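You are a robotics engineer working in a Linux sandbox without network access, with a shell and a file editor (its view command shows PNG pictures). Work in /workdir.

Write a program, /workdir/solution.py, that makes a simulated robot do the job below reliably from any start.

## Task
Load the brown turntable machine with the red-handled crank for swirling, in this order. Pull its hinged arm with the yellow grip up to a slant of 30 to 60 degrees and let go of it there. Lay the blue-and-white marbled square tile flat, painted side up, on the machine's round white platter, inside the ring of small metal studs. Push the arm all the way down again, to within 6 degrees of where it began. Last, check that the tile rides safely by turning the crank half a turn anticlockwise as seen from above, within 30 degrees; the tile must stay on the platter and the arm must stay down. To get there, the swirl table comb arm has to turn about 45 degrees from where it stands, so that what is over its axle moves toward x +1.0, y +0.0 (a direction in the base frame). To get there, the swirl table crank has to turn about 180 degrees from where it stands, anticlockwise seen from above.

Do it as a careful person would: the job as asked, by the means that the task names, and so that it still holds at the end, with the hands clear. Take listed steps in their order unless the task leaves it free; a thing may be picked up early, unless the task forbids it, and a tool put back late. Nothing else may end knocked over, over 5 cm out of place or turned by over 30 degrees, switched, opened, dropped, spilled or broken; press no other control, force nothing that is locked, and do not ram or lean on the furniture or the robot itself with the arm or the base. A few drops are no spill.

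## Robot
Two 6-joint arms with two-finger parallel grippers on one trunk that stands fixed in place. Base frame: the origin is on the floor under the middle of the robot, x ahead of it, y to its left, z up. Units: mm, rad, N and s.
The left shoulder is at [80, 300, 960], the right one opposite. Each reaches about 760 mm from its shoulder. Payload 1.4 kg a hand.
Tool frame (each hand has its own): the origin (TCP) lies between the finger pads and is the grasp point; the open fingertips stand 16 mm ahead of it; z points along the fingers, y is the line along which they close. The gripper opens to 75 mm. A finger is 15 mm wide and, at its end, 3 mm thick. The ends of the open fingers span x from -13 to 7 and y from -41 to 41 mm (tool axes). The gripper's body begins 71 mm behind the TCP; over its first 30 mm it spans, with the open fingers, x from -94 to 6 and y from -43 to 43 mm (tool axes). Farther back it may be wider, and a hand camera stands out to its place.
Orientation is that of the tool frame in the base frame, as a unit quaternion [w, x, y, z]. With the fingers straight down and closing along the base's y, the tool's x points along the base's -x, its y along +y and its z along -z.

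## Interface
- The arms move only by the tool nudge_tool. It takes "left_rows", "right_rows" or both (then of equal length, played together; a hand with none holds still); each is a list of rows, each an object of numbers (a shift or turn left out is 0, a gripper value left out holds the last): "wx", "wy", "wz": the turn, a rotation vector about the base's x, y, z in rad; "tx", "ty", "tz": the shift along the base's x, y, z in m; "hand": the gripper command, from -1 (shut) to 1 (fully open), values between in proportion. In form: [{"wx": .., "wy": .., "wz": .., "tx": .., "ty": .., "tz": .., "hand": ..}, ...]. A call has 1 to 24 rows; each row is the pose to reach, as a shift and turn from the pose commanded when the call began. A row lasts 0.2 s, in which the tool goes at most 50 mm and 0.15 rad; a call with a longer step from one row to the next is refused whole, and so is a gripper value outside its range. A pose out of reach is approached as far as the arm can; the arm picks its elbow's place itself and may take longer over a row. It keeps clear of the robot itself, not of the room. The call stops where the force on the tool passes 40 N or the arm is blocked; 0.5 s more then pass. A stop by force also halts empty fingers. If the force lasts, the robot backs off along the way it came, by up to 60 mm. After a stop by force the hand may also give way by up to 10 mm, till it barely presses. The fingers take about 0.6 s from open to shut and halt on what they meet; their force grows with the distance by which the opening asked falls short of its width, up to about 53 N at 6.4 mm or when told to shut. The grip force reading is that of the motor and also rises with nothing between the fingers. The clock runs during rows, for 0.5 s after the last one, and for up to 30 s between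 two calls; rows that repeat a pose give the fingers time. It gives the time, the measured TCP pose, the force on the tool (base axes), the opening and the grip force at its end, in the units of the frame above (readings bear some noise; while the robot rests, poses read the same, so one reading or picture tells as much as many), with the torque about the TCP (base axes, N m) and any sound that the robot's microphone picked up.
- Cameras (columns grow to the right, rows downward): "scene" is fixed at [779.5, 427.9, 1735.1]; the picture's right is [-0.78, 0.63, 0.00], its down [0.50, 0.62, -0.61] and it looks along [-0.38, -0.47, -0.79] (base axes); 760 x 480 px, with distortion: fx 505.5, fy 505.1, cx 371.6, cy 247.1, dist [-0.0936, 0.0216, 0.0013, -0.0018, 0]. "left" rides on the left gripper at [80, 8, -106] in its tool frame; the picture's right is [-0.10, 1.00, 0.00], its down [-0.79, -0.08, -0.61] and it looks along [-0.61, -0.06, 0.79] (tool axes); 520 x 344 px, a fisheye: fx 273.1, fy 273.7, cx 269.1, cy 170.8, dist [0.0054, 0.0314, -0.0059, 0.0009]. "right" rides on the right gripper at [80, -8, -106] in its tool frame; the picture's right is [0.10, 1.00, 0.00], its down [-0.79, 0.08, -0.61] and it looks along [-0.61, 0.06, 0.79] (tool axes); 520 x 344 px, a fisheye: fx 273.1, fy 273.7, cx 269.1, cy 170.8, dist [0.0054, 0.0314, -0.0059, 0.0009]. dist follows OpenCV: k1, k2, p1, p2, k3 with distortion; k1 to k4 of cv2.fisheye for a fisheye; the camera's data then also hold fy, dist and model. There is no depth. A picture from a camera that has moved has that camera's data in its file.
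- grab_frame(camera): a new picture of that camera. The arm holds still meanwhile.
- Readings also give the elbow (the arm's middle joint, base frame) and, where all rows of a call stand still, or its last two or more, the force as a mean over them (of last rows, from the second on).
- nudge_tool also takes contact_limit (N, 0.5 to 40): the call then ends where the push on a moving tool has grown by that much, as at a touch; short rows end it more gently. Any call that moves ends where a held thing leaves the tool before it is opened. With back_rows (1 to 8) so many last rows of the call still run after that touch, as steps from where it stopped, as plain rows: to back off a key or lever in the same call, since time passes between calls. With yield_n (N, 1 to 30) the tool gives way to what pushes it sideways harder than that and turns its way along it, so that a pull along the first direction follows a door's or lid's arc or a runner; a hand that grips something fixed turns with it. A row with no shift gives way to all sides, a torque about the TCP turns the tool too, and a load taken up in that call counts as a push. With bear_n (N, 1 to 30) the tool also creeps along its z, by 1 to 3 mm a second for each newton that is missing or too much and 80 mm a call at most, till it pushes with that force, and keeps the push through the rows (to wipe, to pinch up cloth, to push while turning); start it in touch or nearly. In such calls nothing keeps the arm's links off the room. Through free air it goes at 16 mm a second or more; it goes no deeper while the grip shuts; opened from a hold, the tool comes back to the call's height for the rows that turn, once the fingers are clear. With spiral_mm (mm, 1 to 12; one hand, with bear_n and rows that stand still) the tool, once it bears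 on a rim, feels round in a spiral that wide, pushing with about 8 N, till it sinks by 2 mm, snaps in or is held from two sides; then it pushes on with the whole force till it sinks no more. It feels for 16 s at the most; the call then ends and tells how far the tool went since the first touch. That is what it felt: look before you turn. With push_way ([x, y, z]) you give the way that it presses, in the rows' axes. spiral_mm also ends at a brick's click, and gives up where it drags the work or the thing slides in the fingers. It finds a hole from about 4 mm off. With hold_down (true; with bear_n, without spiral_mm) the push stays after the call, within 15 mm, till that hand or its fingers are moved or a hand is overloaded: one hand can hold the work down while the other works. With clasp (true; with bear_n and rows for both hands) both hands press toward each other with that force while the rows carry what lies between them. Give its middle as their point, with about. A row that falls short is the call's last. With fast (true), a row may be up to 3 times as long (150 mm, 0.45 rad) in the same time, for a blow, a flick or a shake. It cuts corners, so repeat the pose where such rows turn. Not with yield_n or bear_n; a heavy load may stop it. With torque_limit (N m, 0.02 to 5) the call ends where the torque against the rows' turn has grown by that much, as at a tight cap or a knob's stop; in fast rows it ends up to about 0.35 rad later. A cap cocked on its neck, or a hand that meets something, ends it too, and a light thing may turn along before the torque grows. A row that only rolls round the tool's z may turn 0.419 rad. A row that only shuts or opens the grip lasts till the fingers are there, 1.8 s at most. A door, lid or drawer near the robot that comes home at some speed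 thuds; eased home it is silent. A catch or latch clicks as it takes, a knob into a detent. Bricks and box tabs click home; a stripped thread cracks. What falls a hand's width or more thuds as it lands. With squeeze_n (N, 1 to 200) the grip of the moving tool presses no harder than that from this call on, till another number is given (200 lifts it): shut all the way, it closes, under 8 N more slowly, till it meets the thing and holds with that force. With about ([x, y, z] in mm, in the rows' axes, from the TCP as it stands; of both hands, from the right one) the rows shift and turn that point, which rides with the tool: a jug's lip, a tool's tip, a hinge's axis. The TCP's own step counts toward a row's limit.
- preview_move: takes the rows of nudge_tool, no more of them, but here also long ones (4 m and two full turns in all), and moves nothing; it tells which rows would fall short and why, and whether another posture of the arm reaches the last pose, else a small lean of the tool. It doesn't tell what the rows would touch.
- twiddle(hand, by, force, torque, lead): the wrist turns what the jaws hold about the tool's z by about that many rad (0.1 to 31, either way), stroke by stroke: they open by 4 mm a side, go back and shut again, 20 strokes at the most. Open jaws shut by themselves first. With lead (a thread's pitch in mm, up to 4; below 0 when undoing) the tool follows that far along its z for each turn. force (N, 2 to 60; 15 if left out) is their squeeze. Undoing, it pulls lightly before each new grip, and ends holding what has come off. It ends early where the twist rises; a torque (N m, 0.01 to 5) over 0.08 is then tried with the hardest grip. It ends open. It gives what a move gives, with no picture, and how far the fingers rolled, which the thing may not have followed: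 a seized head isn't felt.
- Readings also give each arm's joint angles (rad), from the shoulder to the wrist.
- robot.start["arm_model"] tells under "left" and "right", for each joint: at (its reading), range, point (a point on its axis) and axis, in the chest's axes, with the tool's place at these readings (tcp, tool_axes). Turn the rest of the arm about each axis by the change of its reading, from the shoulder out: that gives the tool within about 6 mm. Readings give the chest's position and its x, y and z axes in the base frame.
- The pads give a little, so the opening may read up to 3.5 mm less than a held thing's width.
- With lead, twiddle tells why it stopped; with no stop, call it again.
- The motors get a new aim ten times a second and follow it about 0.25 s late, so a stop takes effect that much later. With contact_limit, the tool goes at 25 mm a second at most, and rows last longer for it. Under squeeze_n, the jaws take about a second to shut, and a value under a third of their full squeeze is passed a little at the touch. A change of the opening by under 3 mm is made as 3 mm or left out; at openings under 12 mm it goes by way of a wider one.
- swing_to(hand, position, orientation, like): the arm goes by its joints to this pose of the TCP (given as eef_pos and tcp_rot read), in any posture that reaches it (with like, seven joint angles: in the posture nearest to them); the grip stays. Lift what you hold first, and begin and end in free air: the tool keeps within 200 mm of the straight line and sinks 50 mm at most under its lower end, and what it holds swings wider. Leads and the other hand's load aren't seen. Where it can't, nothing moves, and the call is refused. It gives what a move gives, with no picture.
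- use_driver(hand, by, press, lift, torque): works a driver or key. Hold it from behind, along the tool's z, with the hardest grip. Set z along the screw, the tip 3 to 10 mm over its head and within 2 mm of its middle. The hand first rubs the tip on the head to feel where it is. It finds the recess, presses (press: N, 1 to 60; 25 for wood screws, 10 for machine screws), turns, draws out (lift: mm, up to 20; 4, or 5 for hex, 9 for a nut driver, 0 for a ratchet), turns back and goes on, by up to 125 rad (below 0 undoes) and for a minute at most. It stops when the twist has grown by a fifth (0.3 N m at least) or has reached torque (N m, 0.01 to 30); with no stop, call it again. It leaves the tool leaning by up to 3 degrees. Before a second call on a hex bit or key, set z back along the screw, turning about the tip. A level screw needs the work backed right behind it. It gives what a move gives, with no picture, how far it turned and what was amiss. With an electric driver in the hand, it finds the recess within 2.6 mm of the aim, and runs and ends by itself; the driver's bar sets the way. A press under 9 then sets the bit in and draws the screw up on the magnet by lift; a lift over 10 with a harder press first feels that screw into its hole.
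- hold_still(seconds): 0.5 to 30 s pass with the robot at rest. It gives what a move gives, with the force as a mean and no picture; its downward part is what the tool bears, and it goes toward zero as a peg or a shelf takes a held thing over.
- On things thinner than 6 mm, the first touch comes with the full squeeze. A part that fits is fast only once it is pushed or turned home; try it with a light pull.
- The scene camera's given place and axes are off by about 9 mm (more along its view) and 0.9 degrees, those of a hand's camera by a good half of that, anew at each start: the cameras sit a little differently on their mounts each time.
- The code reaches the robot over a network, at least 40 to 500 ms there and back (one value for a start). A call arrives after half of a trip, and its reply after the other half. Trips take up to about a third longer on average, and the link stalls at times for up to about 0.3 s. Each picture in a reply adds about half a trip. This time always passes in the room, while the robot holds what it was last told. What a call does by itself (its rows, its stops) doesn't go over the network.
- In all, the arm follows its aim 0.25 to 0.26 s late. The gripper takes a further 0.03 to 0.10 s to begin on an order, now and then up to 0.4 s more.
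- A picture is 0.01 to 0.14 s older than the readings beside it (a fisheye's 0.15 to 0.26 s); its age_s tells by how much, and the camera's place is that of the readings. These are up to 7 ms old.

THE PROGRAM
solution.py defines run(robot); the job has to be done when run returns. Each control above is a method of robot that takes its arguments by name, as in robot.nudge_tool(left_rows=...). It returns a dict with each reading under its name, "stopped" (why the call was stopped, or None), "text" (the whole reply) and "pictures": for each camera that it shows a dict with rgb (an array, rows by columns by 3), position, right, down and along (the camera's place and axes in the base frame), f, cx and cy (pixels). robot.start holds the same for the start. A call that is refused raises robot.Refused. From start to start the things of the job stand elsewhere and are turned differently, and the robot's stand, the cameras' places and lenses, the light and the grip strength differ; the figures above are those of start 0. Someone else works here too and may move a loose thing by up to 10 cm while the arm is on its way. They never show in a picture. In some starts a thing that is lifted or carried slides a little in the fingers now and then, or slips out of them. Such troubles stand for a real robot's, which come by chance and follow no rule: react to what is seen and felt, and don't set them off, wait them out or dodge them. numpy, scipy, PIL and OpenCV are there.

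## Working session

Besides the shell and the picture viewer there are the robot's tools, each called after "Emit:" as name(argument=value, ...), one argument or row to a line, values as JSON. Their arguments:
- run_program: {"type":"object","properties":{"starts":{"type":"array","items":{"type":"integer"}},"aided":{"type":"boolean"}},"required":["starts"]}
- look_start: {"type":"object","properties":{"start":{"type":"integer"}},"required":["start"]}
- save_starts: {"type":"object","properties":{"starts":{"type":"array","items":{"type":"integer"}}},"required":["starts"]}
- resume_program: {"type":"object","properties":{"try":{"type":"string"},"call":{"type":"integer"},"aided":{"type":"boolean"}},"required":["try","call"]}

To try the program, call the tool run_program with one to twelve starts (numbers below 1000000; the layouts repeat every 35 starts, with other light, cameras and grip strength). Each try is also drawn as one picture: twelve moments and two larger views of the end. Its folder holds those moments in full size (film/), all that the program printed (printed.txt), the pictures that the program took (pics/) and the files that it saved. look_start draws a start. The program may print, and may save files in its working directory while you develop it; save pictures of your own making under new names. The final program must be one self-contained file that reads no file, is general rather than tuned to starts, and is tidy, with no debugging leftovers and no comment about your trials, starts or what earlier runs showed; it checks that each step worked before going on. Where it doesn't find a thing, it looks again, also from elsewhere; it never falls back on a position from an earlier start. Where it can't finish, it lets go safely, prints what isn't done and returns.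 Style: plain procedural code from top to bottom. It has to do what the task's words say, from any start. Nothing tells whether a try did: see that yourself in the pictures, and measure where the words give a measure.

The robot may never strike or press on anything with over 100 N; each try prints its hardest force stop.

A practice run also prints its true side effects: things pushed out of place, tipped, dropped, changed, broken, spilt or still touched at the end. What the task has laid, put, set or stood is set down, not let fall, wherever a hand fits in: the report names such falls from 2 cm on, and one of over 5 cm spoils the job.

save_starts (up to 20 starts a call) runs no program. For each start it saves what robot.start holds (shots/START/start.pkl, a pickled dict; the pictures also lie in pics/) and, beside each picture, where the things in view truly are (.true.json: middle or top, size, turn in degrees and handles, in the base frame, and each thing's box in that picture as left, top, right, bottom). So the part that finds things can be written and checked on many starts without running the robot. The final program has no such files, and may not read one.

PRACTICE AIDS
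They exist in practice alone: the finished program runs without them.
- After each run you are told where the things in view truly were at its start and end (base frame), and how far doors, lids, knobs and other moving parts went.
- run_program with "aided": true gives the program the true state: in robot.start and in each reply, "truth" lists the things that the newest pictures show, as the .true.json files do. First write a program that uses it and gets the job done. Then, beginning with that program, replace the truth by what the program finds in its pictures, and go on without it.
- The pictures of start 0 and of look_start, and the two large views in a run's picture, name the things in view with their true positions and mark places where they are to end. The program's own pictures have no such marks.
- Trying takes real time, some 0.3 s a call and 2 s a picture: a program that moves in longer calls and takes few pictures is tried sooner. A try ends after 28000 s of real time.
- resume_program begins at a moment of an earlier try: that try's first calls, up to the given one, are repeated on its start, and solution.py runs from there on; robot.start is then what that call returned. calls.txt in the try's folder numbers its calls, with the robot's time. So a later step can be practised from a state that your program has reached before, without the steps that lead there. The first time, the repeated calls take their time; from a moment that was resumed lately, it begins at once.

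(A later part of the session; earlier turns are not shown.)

View /tmp/t.png

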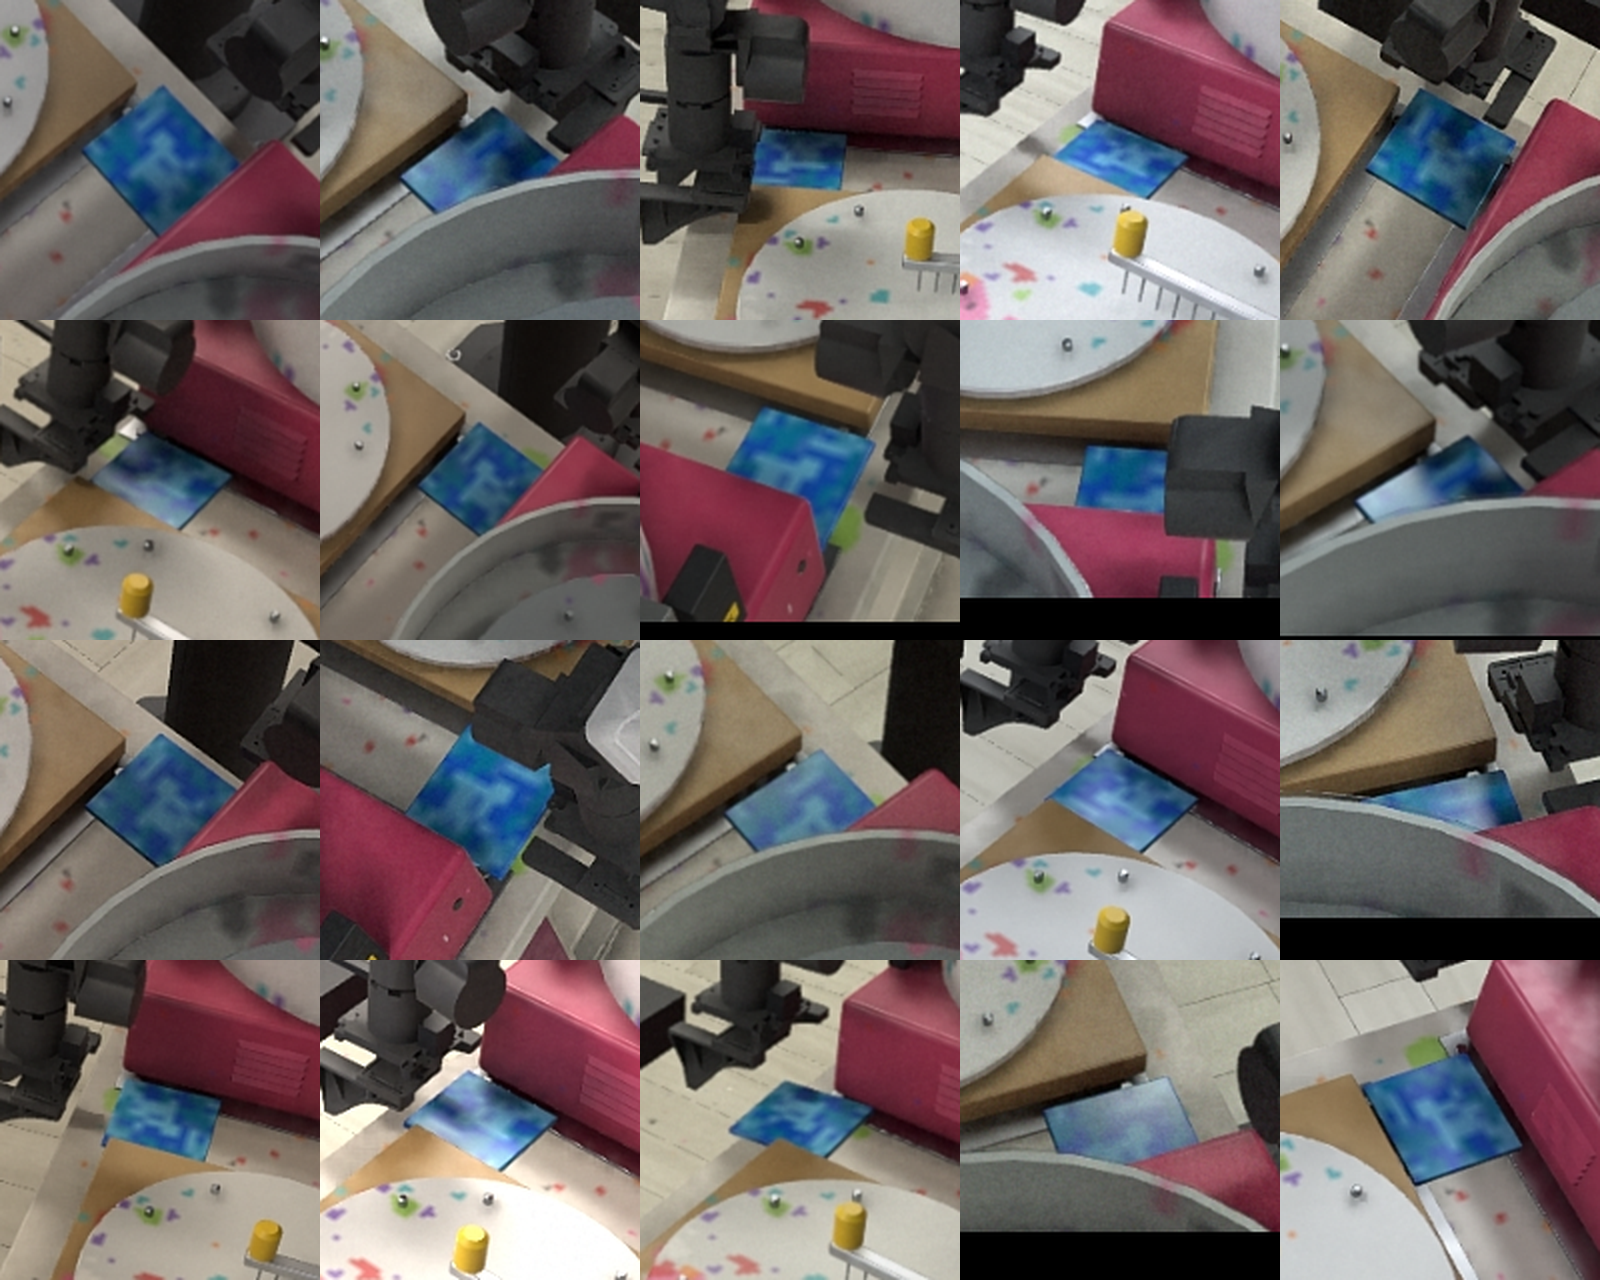

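Emit:
save_starts(
  starts=[20,21,22,23,24,25,26,27,28,29,30,31,32,33,34],
)

```text
shots/20: start.pkl, pics/000_scene.true.json, pics/000_right.true.json, pics/000_left.true.json
shots/21: start.pkl, pics/000_scene.true.json, pics/000_right.true.json, pics/000_left.true.json
shots/22: start.pkl, pics/000_scene.true.json, pics/000_right.true.json, pics/000_left.true.json
shots/23: start.pkl, pics/000_scene.true.json, pics/000_right.true.json, pics/000_left.true.json
shots/24: start.pkl, pics/000_scene.true.json, pics/000_right.true.json, pics/000_left.true.json
shots/25: start.pkl, pics/000_scene.true.json, pics/000_right.true.json, pics/000_left.true.json
shots/26: start.pkl, pics/000_scene.true.json, pics/000_right.true.json, pics/000_left.true.json
shots/27: start.pkl, pics/000_scene.true.json, pics/000_right.true.json, pics/000_left.true.json
shots/28: start.pkl, pics/000_scene.true.json, pics/000_right.true.json, pics/000_left.true.json
shots/29: start.pkl, pics/000_scene.true.json, pics/000_right.true.json, pics/000_left.true.json
shots/30: start.pkl, pics/000_scene.true.json, pics/000_right.true.json, pics/000_left.true.json
shots/31: start.pkl, pics/000_scene.true.json, pics/000_right.true.json, pics/000_left.true.json
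shots/32: start.pkl, pics/000_scene.true.json, pics/000_right.true.json, pics/000_left.true.json
shots/33: start.pkl, pics/000_scene.true.json, pics/000_right.true.json, pics/000_left.true.json
shots/34: start.pkl, pics/000_scene.true.json, pics/000_right.true.json, pics/000_left.true.json
```

```bash
cd /workdir; cat > tools_list.py <<'E'
import json,glob,pickle,sys
import numpy as np
for s in sorted([int(p.split('/')[1]) for p in glob.glob('shots/*')]):
    t=json.load(open(f'shots/{s}/pics/000_scene.true.json'))['things']
    d={x['name']:x for x in t}
    st=pickle.load(open(f'shots/{s}/start.pkl','rb'))
    P=np.array(d['swirl table platter top']['top']); T=d['ceramic tile']
    print(s,'cam',st['pictures']['scene']['position'].round(),'P',P,'tile',np.array(T['centre'])-P,T['yaw'],T['tilt'],T['foot_top_z'],'L',np.round(st['left_eef_pos']),'R',np.round(st['right_eef_pos']), d['swirl table crank']['now'], d['swirl table comb arm']['axis'])
E
python3 tools_list.py
python3 -c "
from PIL import Image
W=Image.new('RGB',(1560,1376))
for i,s in enumerate([0,1,2,3,5,6,15,17,19,12,22,25]):
    W.paste(Image.open(f'shots/{s}/pics/000_left.png'),((i%3)*520,(i//3)*344))
W.save('/tmp/t.png')
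"
```

```text
0 cam [ 780.  428. 1735.] P [610.  50. 925.] tile [-143.  220.  -38.] -180.0 0 [884.0, 891.0] L [304. 298. 889.] R [ 306. -301.  884.] 0.0 [0.0, 1.0, 0.0]
1 cam [ 777.  564. 1566.] P [560.  50. 925.] tile [-137.  220.  -38.] -180.0 0 [884.0, 891.0] L [301. 245. 886.] R [ 307. -300.  885.] 0.0 [0.0, 1.0, 0.0]
2 cam [ 534. -553. 1632.] P [560. 150. 925.] tile [-131.  220.  -38.] -180.0 0 [884.0, 891.0] L [307. 298. 884.] R [ 296. -247.  884.] 0.0 [0.0, 1.0, 0.0]
3 cam [ 866. -550. 1548.] P [610. 100. 925.] tile [-124.  220.  -38.] -180.0 0 [884.0, 891.0] L [302. 298. 887.] R [ 307. -301.  885.] 0.0 [0.0, 1.0, 0.0]
4 cam [ 834.  368. 1688.] P [560.  50. 925.] tile [-141.  220.  -38.] -180.0 0 [884.0, 891.0] L [300. 246. 885.] R [ 308. -300.  885.] 0.0 [0.0, 1.0, 0.0]
5 cam [ 830. -425. 1656.] P [560. 100. 925.] tile [-118.  220.  -38.] -180.0 0 [884.0, 891.0] L [309. 298. 886.] R [ 307. -299.  885.] 0.0 [0.0, 1.0, 0.0]
6 cam [ 924.  519. 2036.] P [610.   0. 925.] tile [-128.  220.  -38.] -180.0 0 [884.0, 891.0] L [304. 298. 888.] R [ 307. -300.  885.] 0.0 [0.0, 1.0, 0.0]
7 cam [ 195.  684. 1607.] P [610. 100. 925.] tile [-129.  220.  -38.] -180.0 0 [884.0, 891.0] L [306. 300. 884.] R [ 309. -302.  885.] 0.0 [0.0, 1.0, 0.0]
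8 cam [ 378.  654. 1607.] P [610.   0. 925.] tile [-132.  220.  -38.] -180.0 0 [884.0, 891.0] L [307. 300. 885.] R [ 307. -300.  885.] 0.0 [0.0, 1.0, 0.0]
9 cam [ 748.  616. 1522.] P [560.  50. 925.] tile [-140.  220.  -38.] -180.0 0 [884.0, 891.0] L [299. 244. 885.] R [ 306. -300.  885.] 0.0 [0.0, 1.0, 0.0]
10 cam [ 835.  456. 1661.] P [610.   0. 925.] tile [-154.  220.  -38.] -180.0 0 [884.0, 891.0] L [307. 302. 886.] R [ 307. -300.  885.] 0.0 [0.0, 1.0, 0.0]
11 cam [ 130.  540. 1726.] P [610. 100. 925.] tile [-136.  220.  -38.] -180.0 0 [884.0, 891.0] L [305. 302. 885.] R [ 307. -302.  884.] 0.0 [0.0, 1.0, 0.0]
12 cam [ 760.  585. 1718.] P [560.   0. 925.] tile [-130.  220.  -38.] -180.0 0 [884.0, 891.0] L [ 237.  462. 1034.] R [ 307. -300.  885.] 0.0 [0.0, 1.0, 0.0]
13 cam [ 845. -481. 1634.] P [610.  50. 925.] tile [-132.  220.  -38.] -180.0 0 [884.0, 891.0] L [306. 300. 885.] R [ 306. -299.  885.] 0.0 [0.0, 1.0, 0.0]
14 cam [ 549.  704. 1524.] P [560.  50. 925.] tile [-121.  220.  -38.] -180.0 0 [884.0, 891.0] L [299. 246. 886.] R [ 306. -300.  884.] 0.0 [0.0, 1.0, 0.0]
15 cam [ 594. -555. 1702.] P [610. 100. 925.] tile [-130.  219.  -38.] -88.0 0 [884.0, 891.0] L [306. 298. 885.] R [ 306. -301.  884.] 0.0 [0.0, 1.0, 0.0]
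16 cam [ 835. -443. 1617.] P [560.  50. 925.] tile [-141.  220.  -38.] -180.0 0 [884.0, 891.0] L [299. 242. 885.] R [ 306. -300.  884.] 0.0 [0.0, 1.0, 0.0]
17 cam [ 898. -524. 1540.] P [610.  50. 925.] tile [-183.  220.  -38.] -88.0 5 [879.0, 896.0] L [303. 300. 890.] R [ 307. -300.  884.] 0.0 [0.0, 1.0, 0.0]
18 cam [ 676.  604. 1610.] P [610.   0. 925.] tile [-133.  220.  -38.] -180.0 0 [884.0, 891.0] L [306. 299. 885.] R [ 306. -299.  884.] 0.0 [0.0, 1.0, 0.0]
19 cam [ 892. -194. 1760.] P [610.   0. 925.] tile [-115.  220.  -38.] -180.0 0 [884.0, 891.0] L [306. 298. 887.] R [ 309. -300.  885.] 0.0 [0.0, 1.0, 0.0]
20 cam [ 768.  460. 1701.] P [610.   0. 925.] tile [-130.  220.  -38.] -180.0 0 [884.0, 891.0] L [307. 300. 884.] R [ 305. -299.  884.] 0.0 [0.0, 1.0, 0.0]
21 cam [ 783.  610. 1678.] P [560.   0. 925.] tile [-129.  220.  -38.] -180.0 0 [884.0, 891.0] L [ 236.  464. 1035.] R [ 305. -300.  884.] 0.0 [0.0, 1.0, 0.0]
22 cam [ 401.  691. 1650.] P [610. 100. 925.] tile [-146.  220.  -38.] -180.0 0 [884.0, 891.0] L [306. 300. 885.] R [ 309. -301.  885.] 0.0 [0.0, 1.0, 0.0]
23 cam [ 399.  802. 1971.] P [560.  50. 925.] tile [-138.  220.  -38.] -180.0 0 [884.0, 891.0] L [301. 244. 885.] R [ 306. -301.  884.] 0.0 [0.0, 1.0, 0.0]
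24 cam [ 847.  294. 1716.] P [560.  50. 925.] tile [-148.  220.  -38.] -180.0 0 [884.0, 891.0] L [296. 245. 890.] R [ 307. -300.  884.] 0.0 [0.0, 1.0, 0.0]
25 cam [ 729.  466. 1697.] P [560.  50. 925.] tile [-127.  220.  -38.] -180.0 0 [884.0, 891.0] L [297. 247. 891.] R [ 307. -300.  884.] 0.0 [0.0, 1.0, 0.0]
26 cam [ 590.  565. 1676.] P [560.  50. 925.] tile [-136.  220.  -38.] -180.0 0 [884.0, 891.0] L [301. 244. 886.] R [ 307. -299.  884.] 0.0 [0.0, 1.0, 0.0]
27 cam [ 797. -358. 1714.] P [560.  50. 925.] tile [-122.  220.  -38.] 180.0 0 [884.0, 891.0] L [302. 246. 886.] R [ 307. -298.  885.] 0.0 [0.0, 1.0, 0.0]
28 cam [ 686.  581. 1613.] P [560.  50. 925.] tile [-135.  220.  -38.] -180.0 0 [884.0, 891.0] L [299. 245. 884.] R [ 307. -300.  884.] 0.0 [0.0, 1.0, 0.0]
29 cam [ 820. -409. 1657.] P [560.  50. 925.] tile [-138.  220.  -38.] -180.0 0 [884.0, 891.0] L [299. 244. 884.] R [ 302. -298.  884.] 0.0 [0.0, 1.0, 0.0]
30 cam [ 640.  638. 1566.] P [560.  50. 925.] tile [-148.  220.  -38.] -180.0 0 [884.0, 891.0] L [301. 242. 885.] R [ 307. -302.  884.] 0.0 [0.0, 1.0, 0.0]
31 cam [  12.  473. 1684.] P [560.  50. 925.] tile [-127.  220.  -38.] -180.0 0 [884.0, 891.0] L [300. 246. 885.] R [ 306. -301.  884.] 0.0 [0.0, 1.0, 0.0]
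32 cam [ 149.  643. 1581.] P [560.  50. 925.] tile [-136.  220.  -38.] -180.0 0 [884.0, 891.0] L [299. 244. 885.] R [ 307. -300.  885.] 0.0 [0.0, 1.0, 0.0]
33 cam [ 692.  626. 1559.] P [560.  50. 925.] tile [-122.  220.  -38.] 180.0 0 [884.0, 891.0] L [302. 244. 886.] R [ 305. -300.  884.] 0.0 [0.0, 1.0, 0.0]
34 cam [ 794. -618. 2005.] P [560.  50. 925.] tile [-135.  220.  -38.] -180.0 0 [884.0, 891.0] L [298. 245. 886.] R [ 306. -300.  885.] 0.0 [0.0, 1.0, 0.0]
```

View /tmp/t.png

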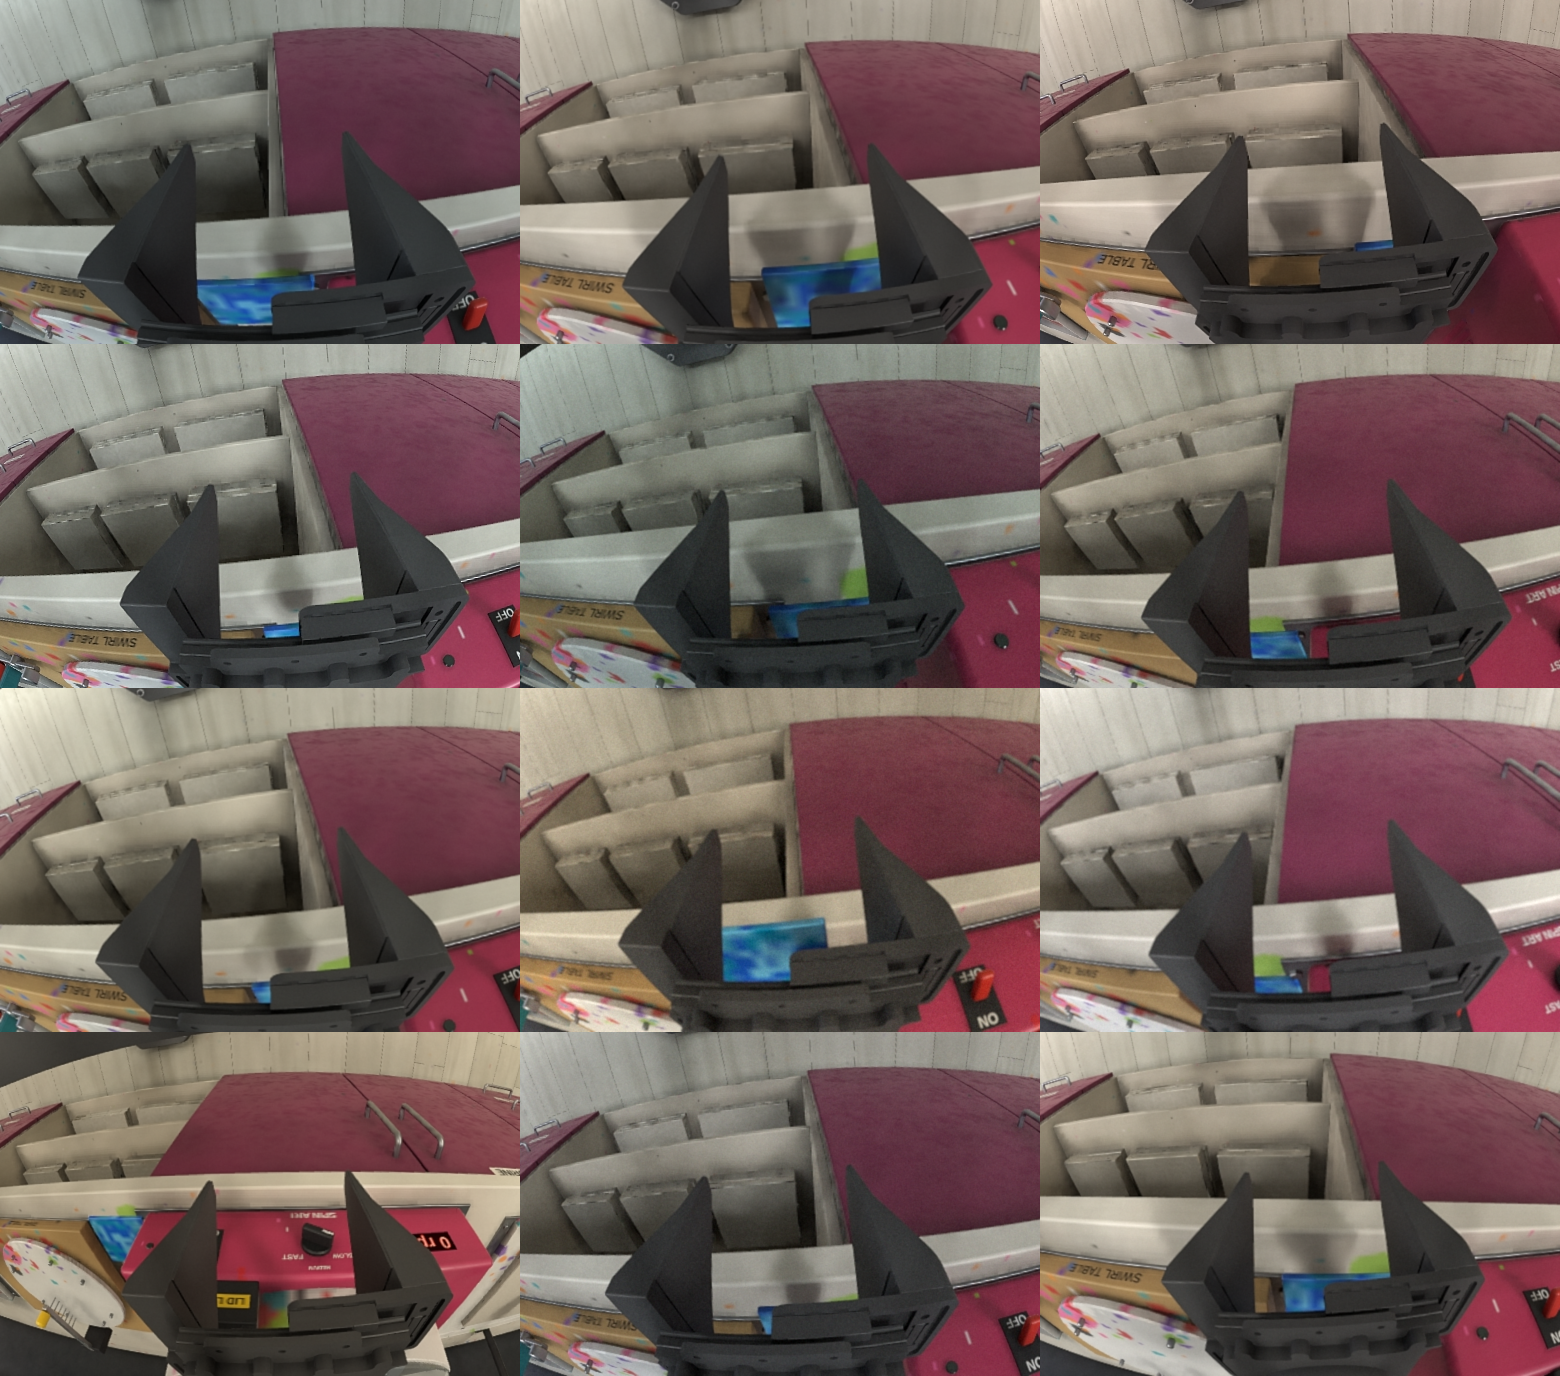

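```bash
mkdir -p /workdir/dev; cd /workdir; mv tools_list.py dev/; cat > dev/lib.py <<'E'
import json,pickle,numpy as np,cv2
from scipy.spatial.transform import Rotation as Rot
from scipy.optimize import least_squares
np.set_printoptions(precision=2,suppress=True,linewidth=170)
def start(s): return pickle.load(open(f'/workdir/shots/{s}/start.pkl','rb'))
def truth(s): return {x['name']:x for x in json.load(open(f'/workdir/shots/{s}/pics/000_scene.true.json'))['things']}
def loadpic(p):
    c=json.load(open(p[:-4]+'.json'))
    for k in ['position','right','down','along','dist']: c[k]=np.array(c[k],float)
    c['rgb']=cv2.imread(p)[:,:,::-1].copy()
    return c
def camR(c):
    M=np.array([c['right'],c['down'],c['along']]).T
    u,s,v=np.linalg.svd(M); return u@v
def projc(c,X):
    X=np.atleast_2d(X); k=c['dist']
    if c['model']=='fisheye':
        r=np.hypot(X[:,0],X[:,1])+1e-9; th=np.arctan2(r,X[:,2]); t2=th*th
        d=th*(1+t2*(k[0]+t2*(k[1]+t2*(k[2]+t2*k[3]))))
        x,y=X[:,0]/r*d,X[:,1]/r*d
    else:
        a,b=X[:,0]/X[:,2],X[:,1]/X[:,2]; r2=a*a+b*b
        g=1+r2*(k[0]+r2*(k[1]+r2*k[4]))
        x=a*g+2*k[2]*a*b+k[3]*(r2+2*a*a); y=b*g+k[2]*(r2+2*b*b)+2*k[3]*a*b
    return np.c_[c['f']*x+c['cx'],c['fy']*y+c['cy']]
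def proj(c,X,R=None,t=None):
    R=camR(c) if R is None else R; t=c['position'] if t is None else t
    return projc(c,(np.atleast_2d(X)-t)@R)
def rayc(c,uv):
    uv=np.atleast_2d(uv).astype(float); K=np.array([[c['f'],0,c['cx']],[0,c['fy'],c['cy']],[0,0,1]])
    if c['model']=='fisheye': n=cv2.fisheye.undistortPoints(uv[:,None],K,c['dist'][:4])[:,0]
    else: n=cv2.undistortPoints(uv[:,None],K,c['dist'])[:,0]
    d=np.c_[n,np.ones(len(n))]; return d/np.linalg.norm(d,axis=1)[:,None]
def onz(c,uv,z,R=None,t=None):
    R=camR(c) if R is None else R; t=c['position'] if t is None else t
    d=rayc(c,uv)@R.T; return t+d*((z-t[2])/d[:,2])[:,None]
MODEL=start(0)['arm_model']
J=[0,1,3,4,5,6]
def fk(h,q,pts=False):
    m=MODEL[h]; R=np.eye(3); t=np.array([0,0,960.]); P=[]
    for j,a in zip(J,q):
        p=np.array(m['point'][j]); ax=np.array(m['axis'][j]); ax=ax/np.linalg.norm(ax)
        P.append(R@p+t)
        r=Rot.from_rotvec(ax*(a-m['at'][j])).as_matrix()
        t=t+R@(p-r@p); R=R@r
    out=R@np.array(m['tcp'])+t, R@np.array(m['tool_axes']).T
    return (*out,np.array(P)) if pts else out
def ik(h,p,R,q0=None):
    m=MODEL[h]; rg=np.array(m['range'])[J]
    q0=np.array(m['at'])[J] if q0 is None else np.clip(q0,rg[:,0]+1e-3,rg[:,1]-1e-3)
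    def f(q):
        a,b=fk(h,q); return np.r_[a-p,200*Rot.from_matrix(b@R.T).as_rotvec()]
    r=least_squares(f,q0,bounds=(rg[:,0],rg[:,1]))
    return r.x,np.linalg.norm(r.fun)
def tool(az,pitch,roll=0):
    "az: heading deg, pitch: deg below level, roll about tool z"
    return (Rot.from_euler('z',az,degrees=True)*Rot.from_euler('y',pitch+90,degrees=True)*Rot.from_euler('z',roll,degrees=True)).as_matrix()
E
cd dev; python3 -c "
from lib import *
print(tool(0,90))
for s in [1,12,2]:
    st=start(s)
    for h in ['left','right']:
        q=np.array(st[h+'_joint angles'])[J]; print(q,fk(h,q)[0],st[h+'_eef_pos'],st[h+'_tcp_rot'])
# top-down rectified views
W=[]
for s in [0,19,4,15,3,6]:
    c=start(s)['pictures']['scene']; P=np.array(truth(s)['swirl table platter top']['top'])
    xs,ys=np.meshgrid(np.arange(-560,60,1.),np.arange(-150,500,1.)[::-1])
    X=np.c_[xs.ravel()+P[0],ys.ravel()+P[1],np.full(xs.size,882.)]
    uv=proj(c,X).astype(np.float32).reshape(*xs.shape,2)
    im=cv2.remap(c['rgb'],uv[...,0],uv[...,1],cv2.INTER_CUBIC)
    for x in range(-550,60,50): cv2.line(im,(x+560,0),(x+560,12),(255,0,0)); cv2.putText(im,str(x),(x+548,24),0,.35,(255,0,0))
    for y in range(-100,500,50): cv2.line(im,(0,499-y),(12,499-y),(255,0,0)); cv2.putText(im,str(y),(14,503-y),0,.35,(255,0,0))
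    W.append(im)
cv2.imwrite('/tmp/t.png',np.vstack([np.hstack(W[:3]),np.hstack(W[3:])])[:,:,::-1])
"
```

```text
[[-1.  0.  0.]
 [ 0.  1.  0.]
 [-0.  0. -1.]]
[0.19 0.13 2.07 0.93 1.57 0.19] [300.87 245.54 885.6 ] [300.6, 245.3, 885.5] [0.004, 0.0, 1.0, 0.0]
[-0.    0.14  2.07  0.93  1.56 -0.  ] [ 306.23 -299.51  884.5 ] [306.7, -299.7, 884.6] [0.003, -0.001, 1.0, 0.003]
[-0.63  0.02  1.58  1.53  1.58 -0.63] [ 237.15  462.29 1034.21] [237.4, 462.5, 1034.5] [0.0, -0.002, 1.0, 0.004]
[-0.    0.14  2.07  0.93  1.56 -0.  ] [ 306.86 -299.51  884.87] [306.8, -299.7, 884.7] [0.003, 0.0, 1.0, 0.003]
[ 0.01  0.14  2.06  0.93  1.56 -0.  ] [306.84 297.82 884.07] [306.8, 297.7, 884.2] [0.003, 0.004, 1.0, -0.004]
[0.19 0.13 2.07 0.95 1.58 0.19] [ 296.39 -247.24  884.55] [295.7, -247.1, 884.0] [-0.006, 0.0, 1.0, -0.005]
```

View /tmp/t.png

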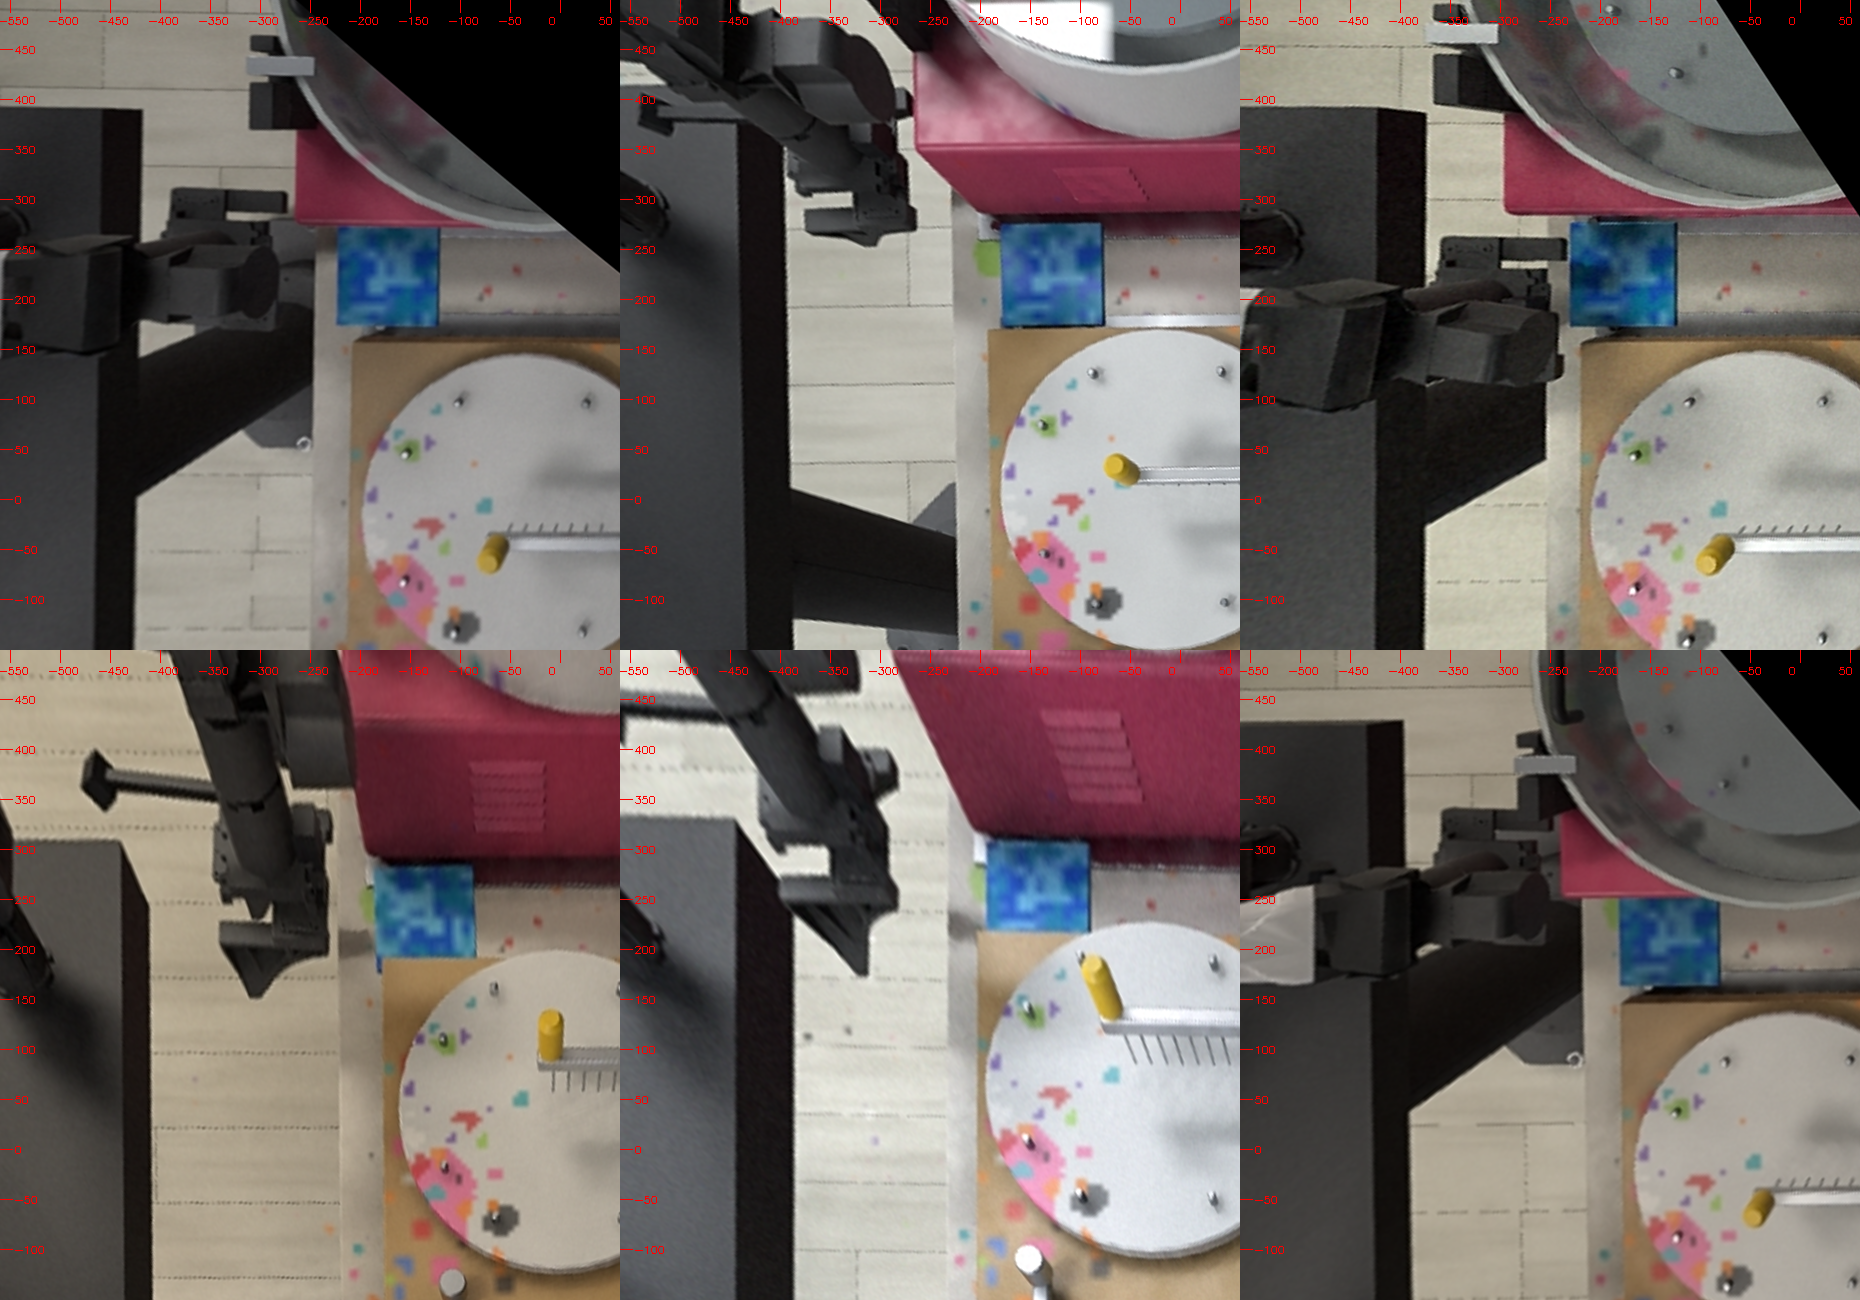

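```bash
cd /workdir; cat > dev/head.py <<'E'
import numpy as np, cv2, json, pickle
from scipy.spatial.transform import Rotation as Rot
np.set_printoptions(precision=1,suppress=True,linewidth=170)
S={}
def tool(az,pitch,roll=0):
    return (Rot.from_euler('z',az,degrees=True)*Rot.from_euler('y',pitch+90,degrees=True)*Rot.from_euler('z',roll,degrees=True)).as_matrix()
def pose(h):
    r=S['r']; w,x,y,z=r[h+'_tcp_rot']; return np.array(r[h+'_eef_pos'],float),Rot.from_quat([x,y,z,w]).as_matrix()
def mkrows(d,w,hand=None,step=35,astep=.12):
    n=int(max(1,np.ceil(np.linalg.norm(d)/step),np.ceil(np.linalg.norm(w)/astep)))
    rows=[]
    for i in range(1,n+1):
        a=i/n; r=dict(zip(['tx','ty','tz','wx','wy','wz'],map(float,np.r_[d*a/1000,w*a])))
        if hand is not None: r['hand']=hand
        rows.append(r)
    return rows
def show(h,tag=''):
    r=S['r']; print(tag,h,r['clock'],r[h+'_eef_pos'],'F',r[h+'_force'],'gap',r[h+'_finger_gap'],r[h+'_grasp_force'],'q',r[h+'_joint angles'],'stop',r['stopped'])
def shift(robot,h,d,w=(0,0,0),hand=None,step=35,astep=.12,**k):
    S['r']=robot.nudge_tool(**{h+'_rows':mkrows(np.array(d,float),np.array(w,float),hand,step,astep)},**k); show(h,'shift %s'%np.round(d)); return S['r']
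def go(robot,h,p,R=None,hand=None,**k):
    p0,R0=pose(h); R=R0 if R is None else R
    d=np.array(p,float)-p0; w=Rot.from_matrix(R@R0.T).as_rotvec()
    m=int(max(1,np.ceil(np.linalg.norm(d)/35/23),np.ceil(np.linalg.norm(w)/.12/23)))
    for i in range(m):
        S['r']=robot.nudge_tool(**{h+'_rows':mkrows(d/m,w/m,hand)},**k)
    p1,R1=pose(h)
    show(h,'go %s err %s %s'%(np.round(p),p1-p,np.degrees(Rot.from_matrix(R1@R.T).as_rotvec())))
    return S['r']
def snap(robot,cam,name):
    r=robot.grab_frame(camera=cam)
    pic=r['pictures'][cam]
    pickle.dump({'pic':pic,'r':{k:v for k,v in S['r'].items() if k not in('pictures','arm_model')},'truth':r.get('truth')},open(name+'.pkl','wb'))
    return pic
E
cat dev/head.py > solution.py; cat >> solution.py <<'E'
def run(robot):
    S['r']=robot.start
    r=go(robot,'left',[305,280,1050],tool(0,90))
    print(r['text']); print(r.keys(), r['pictures'].keys())
    snap(robot,'left','a0')
    go(robot,'left',[400,250,1000],tool(0,90)); snap(robot,'left','a1')
    go(robot,'left',[450,260,940],tool(0,90)); snap(robot,'left','a2')
    go(robot,'left',[400,250,1020],tool(0,90))
    go(robot,'left',[480,170,1080],tool(-20,80)); snap(robot,'left','a3')
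    go(robot,'left',[540,70,1050],tool(-15,65)); snap(robot,'left','a4')
    go(robot,'left',[330,290,1050],tool(0,90))
    go(robot,'right',[305,-300,1060],tool(0,90));snap(robot,'right','b0')
    go(robot,'right',[430,-200,1050],tool(10,90));snap(robot,'right','b1')
    go(robot,'right',[450,-70,1060],tool(30,80));snap(robot,'right','b2')
    r=robot.grab_frame(camera='scene'); print(r.keys()); print(r['text'])
E
```

```text
(no output)
```

Emit:
run_program(
  starts=[0],
  aided=true,
)

```text
start 0: the program ran to its end; ended at 16 s after 19 calls; force stops 0; side effects: none; picture: runs/003_start0/film.png
truly, at the start (base frame, mm): swirl table comb arm middle [666.0, 50.0, 982.0], turned to -0.0 degrees (shut 0.0, open 95.0); ceramic tile middle [467.0, 270.0, 887.0], turned -180.0 degrees; swirl table platter top top [610.0, 50.0, 925.0], turned -90.0 degrees; swirl table crank middle [510.0, -181.0, 935.0], turned to 0.0 degrees (shut 0.0, open 360.0); spin art machine power switch middle [408.0, 430.0, 943.0], turned to -0.0 degrees (shut 0.0, open 50.0); spin art machine speed dial middle [409.0, 550.0, 948.0], turned to 0.0 degrees (shut 0.0, open 120.0); tilt table deck middle [618.0, -500.0, 1008.0], turned to 0.0 degrees (shut 0.0, open 28.0); swirl table platter middle [610.0, 50.0, 919.0], turned to 0.0 degrees (shut 0.0, open 360.0)
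truly, at the end (base frame, mm): swirl table comb arm middle [666.0, 50.0, 982.0], turned to -0.0 degrees (shut 0.0, open 95.0); ceramic tile middle [467.0, 270.0, 887.0], turned -180.0 degrees; swirl table platter top top [610.0, 50.0, 925.0], turned -90.0 degrees; swirl table crank middle [510.0, -181.0, 935.0], turned to 0.0 degrees (shut 0.0, open 360.0); spin art machine power switch middle [408.0, 430.0, 943.0], turned to -0.0 degrees (shut 0.0, open 50.0); spin art machine speed dial middle [409.0, 550.0, 948.0], turned to 0.0 degrees (shut 0.0, open 120.0); swirl table platter middle [610.0, 50.0, 919.0], turned to 0.0 degrees (shut 0.0, open 360.0); tilt table deck middle [618.0, -500.0, 1008.0], turned to 0.0 degrees (shut 0.0, open 28.0); spin art machine lid middle [644.0, 549.0, 1076.0], turned to -0.0 degrees (shut 0.0, open 100.0); spin art machine platter middle [650.0, 550.0, 1033.0], turned to 0.0 degrees (shut 0.0, open 360.0)
truly, parts that move: swirl table comb arm turns from 0 (shut) to 95 (open) degrees: -0 at the start, -0 to -0 on the way, -0 at the end; swirl table crank turns from 0 (shut) to 360 (open) degrees: 0 at the start, 0 to 0 on the way, 0 at the end; spin art machine power switch turns from 0 (shut) to 50 (open) degrees: -0 at the start, -0 to -0 on the way, -0 at the end; spin art machine speed dial turns from 0 (shut) to 120 (open) degrees: 0 at the start, 0 to 0 on the way, 0 at the end; tilt table deck turns from 0 (shut) to 28 (open) degrees: 0 at the start, 0 to 0 on the way, 0 at the end; swirl table platter turns from 0 (shut) to 360 (open) degrees: 0 at the start, 0 to 0 on the way, 0 at the end; spin art machine lid turns from 0 (shut) to 100 (open) degrees: -0 at the start, -0 to -0 on the way, -0 at the end; spin art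 machine platter turns from 0 (shut) to 360 (open) degrees: 0 at the start, 0 to 0 on the way, 0 at the end
int angles: [0.003, 0.138, 0.0, 2.065, 0.934, 1.578, -0.003]
right_elbow: [116.0, -299.8, 1220.9]
left joints allow a turn about the tool's z of: [2.094, -1.92]
chest position: [0.0, -0.0, 959.9]
chest axes: [[1.0, 0.0, 0.0], [0.0, 1.0, 0.0], [0.0, 0.0, 1.0]]
dict_keys(['stopped', 'text', 'clock', 'left_eef_pos', 'left_tcp_rot', 'left_force', 'left_torque', 'left_finger_gap', 'left_grasp_force', 'left_joint angles', 'left_elbow', 'left hand out of reach, approached as far as the arm can', 'right_eef_pos', 'right_tcp_rot', 'right_force', 'right_torque', 'right_finger_gap', 'right_grasp_force', 'right_joint angles', 'right_elbow', "left joints allow a turn about the tool's z of", 'chest position', 'chest axes', 'truth', 'pictures']) dict_keys([])
go [ 400  250 1000] err [-3.3  3.6 -0.4] [-0.3  0.6  0.5] left 3.5 [396.7, 253.6, 999.6] F [-8.2, 1.5, -4.1] gap 75.1 0.0 q [0.119, 0.461, 0.0, 1.178, 1.511, 1.566, 0.124] stop None
go [450 260 940] err [ 1.8 -4.3  0.5] [0.2 0.  0.2] left 5.2 [451.8, 255.7, 940.5] F [-10.6, 0.7, -2.9] gap 75.1 0.0 q [0.103, 0.682, 0.0, 1.065, 1.395, 1.574, 0.105] stop None
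go [ 400  250 1020] err [ 18.7   3.4 -23.8] [ 0.1 -0.7 -0.3] left 6.8 [418.7, 253.4, 996.2] F [3.0, 0.1, 1.0] gap 75.1 0.1 q [0.117, 0.538, 0.0, 1.072, 1.518, 1.574, 0.112] stop None
go [ 480  170 1080] err [-62.5  81.7 -82.9] [ 1.9  9.4 19.4] left 7.6 [417.5, 251.7, 997.1] F [-2.1, 0.9, -1.4] gap 75.1 0.2 q [0.122, 0.539, 0.0, 1.068, 1.527, 1.574, 0.112] stop None
go [ 540   70 1050] err [-78.3 114.  -29.7] [ 1.9 14.3  8.3] left 9.3 [461.7, 184.0, 1020.3] F [-10.6, 4.8, -5.6] gap 75.1 0.1 q [0.271, 0.67, 0.0, 0.744, 1.543, 1.587, 0.155] stop None
go [ 330  290 1050] err [ 46.3 -38.5 -15.1] [ 0.  -4.7 -1.6] left 11.1 [376.3, 251.5, 1034.9] F [4.0, -0.6, 3.0] gap 75.1 0.1 q [0.141, 0.312, 0.0, 1.232, 1.518, 1.581, 0.113] stop None
go [ 305 -300 1060] err [  0.5  -2.1 -27.1] [-0.2 -0.2  0.2] right 13.0 [305.5, -302.1, 1032.9] F [-1.8, 0.9, -1.7] gap 75.1 0.1 q [-0.005, 0.08, 0.0, 1.531, 1.525, 1.574, -0.009] stop None
go [ 430 -200 1050] err [-117.4  -97.   -16.7] [-0.3 -0.4 -9.2] right 14.2 [312.6, -297.0, 1033.3] F [-4.3, -1.5, -3.1] gap 75.1 0.0 q [0.014, 0.108, 0.0, 1.497, 1.531, 1.576, 0.002] stop None
go [ 450  -70 1060] err [-110.8 -177.8  -21.6] [ -2.2   7.1 -23. ] right 15.5 [339.2, -247.8, 1038.4] F [-6.0, -1.3, -5.0] gap 75.1 0.0 q [0.176, 0.197, 0.0, 1.367, 1.529, 1.571, 0.052] stop None
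dict_keys(['stopped', 'text', 'taken', 'truth', 'pictures'])
taken
```

```bash
cd /workdir; ls runs/003_start0 runs/003_start0/*/; head -c 1800 runs/003_start0/printed.txt; cat runs/003_start0/calls.txt | head -30; cat > dev/mont.py <<'E'
import sys,cv2,numpy as np,glob
# mont.py out cols scale files...
out,cols,sc=sys.argv[1],int(sys.argv[2]),float(sys.argv[3]); fs=sys.argv[4:]
ims=[]
for f in fs:
    im=cv2.imread(f); im=cv2.resize(im,None,fx=sc,fy=sc,interpolation=cv2.INTER_CUBIC if sc>1 else cv2.INTER_AREA)
    cv2.putText(im,f.split('/')[-1] if 'runs' not in f else f.split('/')[1]+' '+f.split('/')[-1],(4,14),0,.45,(0,255,255),1); ims.append(im)
h=max(i.shape[0] for i in ims); w=max(i.shape[1] for i in ims)
W=np.zeros((h*((len(ims)+cols-1)//cols),w*cols,3),np.uint8)
for k,i in enumerate(ims): W[k//cols*h:k//cols*h+i.shape[0],k%cols*w:k%cols*w+i.shape[1]]=i
cv2.imwrite(out,W)
E
python3 dev/mont.py /tmp/t.png 2 1.6 $(ls runs/003_start0/pics/*left.png | sed -n '2,6p') $(ls runs/003_start0/pics/*right.png | tail -1)
```

```text
runs/003_start0:
a0.pkl
a1.pkl
a2.pkl
a3.pkl
a4.pkl
b0.pkl
b1.pkl
b2.pkl
calls.txt
film
film.png
pics
printed.txt
solution.py

runs/003_start0/film/:
00_0s.png
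01_0s.png
02_5s.png
03_5s.png
04_5s.png
05_11s.png
06_11s.png
07_16s.png
08_16s.png
09_16s.png
10_16s.png
11_16s.png

runs/003_start0/pics/:
000_left.json
000_left.png
000_right.json
000_right.png
000_scene.json
000_scene.png
002_left.json
002_left.png
004_left.json
004_left.png
007_left.json
007_left.png
010_left.json
010_left.png
012_left.json
012_left.png
016_right.json
016_right.png
018_right.json
018_right.png
020_right.json
020_right.png
021_scene.json
021_scene.png
go [ 305  280 1050] err [ -2.7   0.8 -17.5] [-0.3 -0.3 -0.5] left 1.7 [302.3, 280.8, 1032.5] F [-2.2, 0.3, -1.7] gap 75.1 0.1 q [0.066, 0.072, 0.0, 1.543, 1.524, 1.566, 0.059] stop None
clock: 1.7
left_eef_pos: [302.3, 280.8, 1032.5]
left_tcp_rot: [0.003, 0.004, 1.0, -0.003]
left_force: [-2.2, 0.3, -1.7]
left_torque: [-0.05, 0.0, -0.06]
left_finger_gap: 75.1
left_grasp_force: 0.1
left_joint angles: [0.066, 0.072, 0.0, 1.543, 1.524, 1.566, 0.059]
left_elbow: [98.9, 297.0, 1222.9]
left hand out of reach, approached as far as the arm can: row 5 (row 5: joint 4 at its end (1 is at the shoulder); short by 18.0 mm and 0.0 rad)
right_eef_pos: [306.5, -300.5, 884.5]
right_tcp_rot: [0.002, -0.003, 1.0, -0.003]
right_force: [0.2, 1.4, -0.2]
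right_torque: [-0.02, 0.02, 0.01]
right_finger_gap: 75.1
right_grasp_force: 0.0
right_joint angles: [0.003, 0.138, 0.0, 2.065, 0.934, 1.578, -0.003]
right_elbow: [116.0, -299.8, 1220.9]
left joints allow a turn about the tool's z of: [2.094, -1.92]
chest position: [0.0, -0.0, 959.9]
chest axes: [[1.0, 0.0, 0.0], [0.0, 1.0, 0.0], [0.0, 0.0, 1.0]]
dict_keys(['stopped', 'text', 'clock', 'left_eef_pos', 'left_tcp_rot', 'left_force', 'left_torque', 'left_finger_gap', 'left_grasp_force', 'left_joint angles', 'left_elbow', 'left hand out of reach, approached as far as the arm can', 'right_eef_pos', 'right_tcp_rot', 'right_force', 'right_torque', 'right_finger_gap', 'right_grasp_force', 'right_joint angles', 'right_elbow', "left joints allow a turn about the tool's z of", 'chest position', 'chest axes', 'truth', 'pictures']) dict_keys([])
go [ 400  250 1000] err [-3.3  3.6 -0.4] [-0.3  0.6  0.5] left 3.5 [396.7, 253.6, 999.6] F [-8.2, 1.5, -4.1] gap 75.1 0.0 q [0.119, 0.461, 0.0, 1.178, 1.511, 1.566, 0.124] stop None
go [450 260 940] err [ 1.8 -4.3  01 1.7 s nudge_tool
2 1.9 s grab_frame
3 3.5 s nudge_tool
4 3.8 s grab_frame
5 5.2 s nudge_tool
6 5.3 s grab_frame
7 6.8 s nudge_tool
8 7.6 s nudge_tool
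9 7.8 s grab_frame
10 9.3 s nudge_tool
11 9.5 s grab_frame
12 11.1 s nudge_tool
13 13.0 s nudge_tool
14 13.2 s grab_frame
15 14.2 s nudge_tool
16 14.4 s grab_frame
17 15.5 s nudge_tool
18 15.7 s grab_frame
19 16.0 s grab_frame
```

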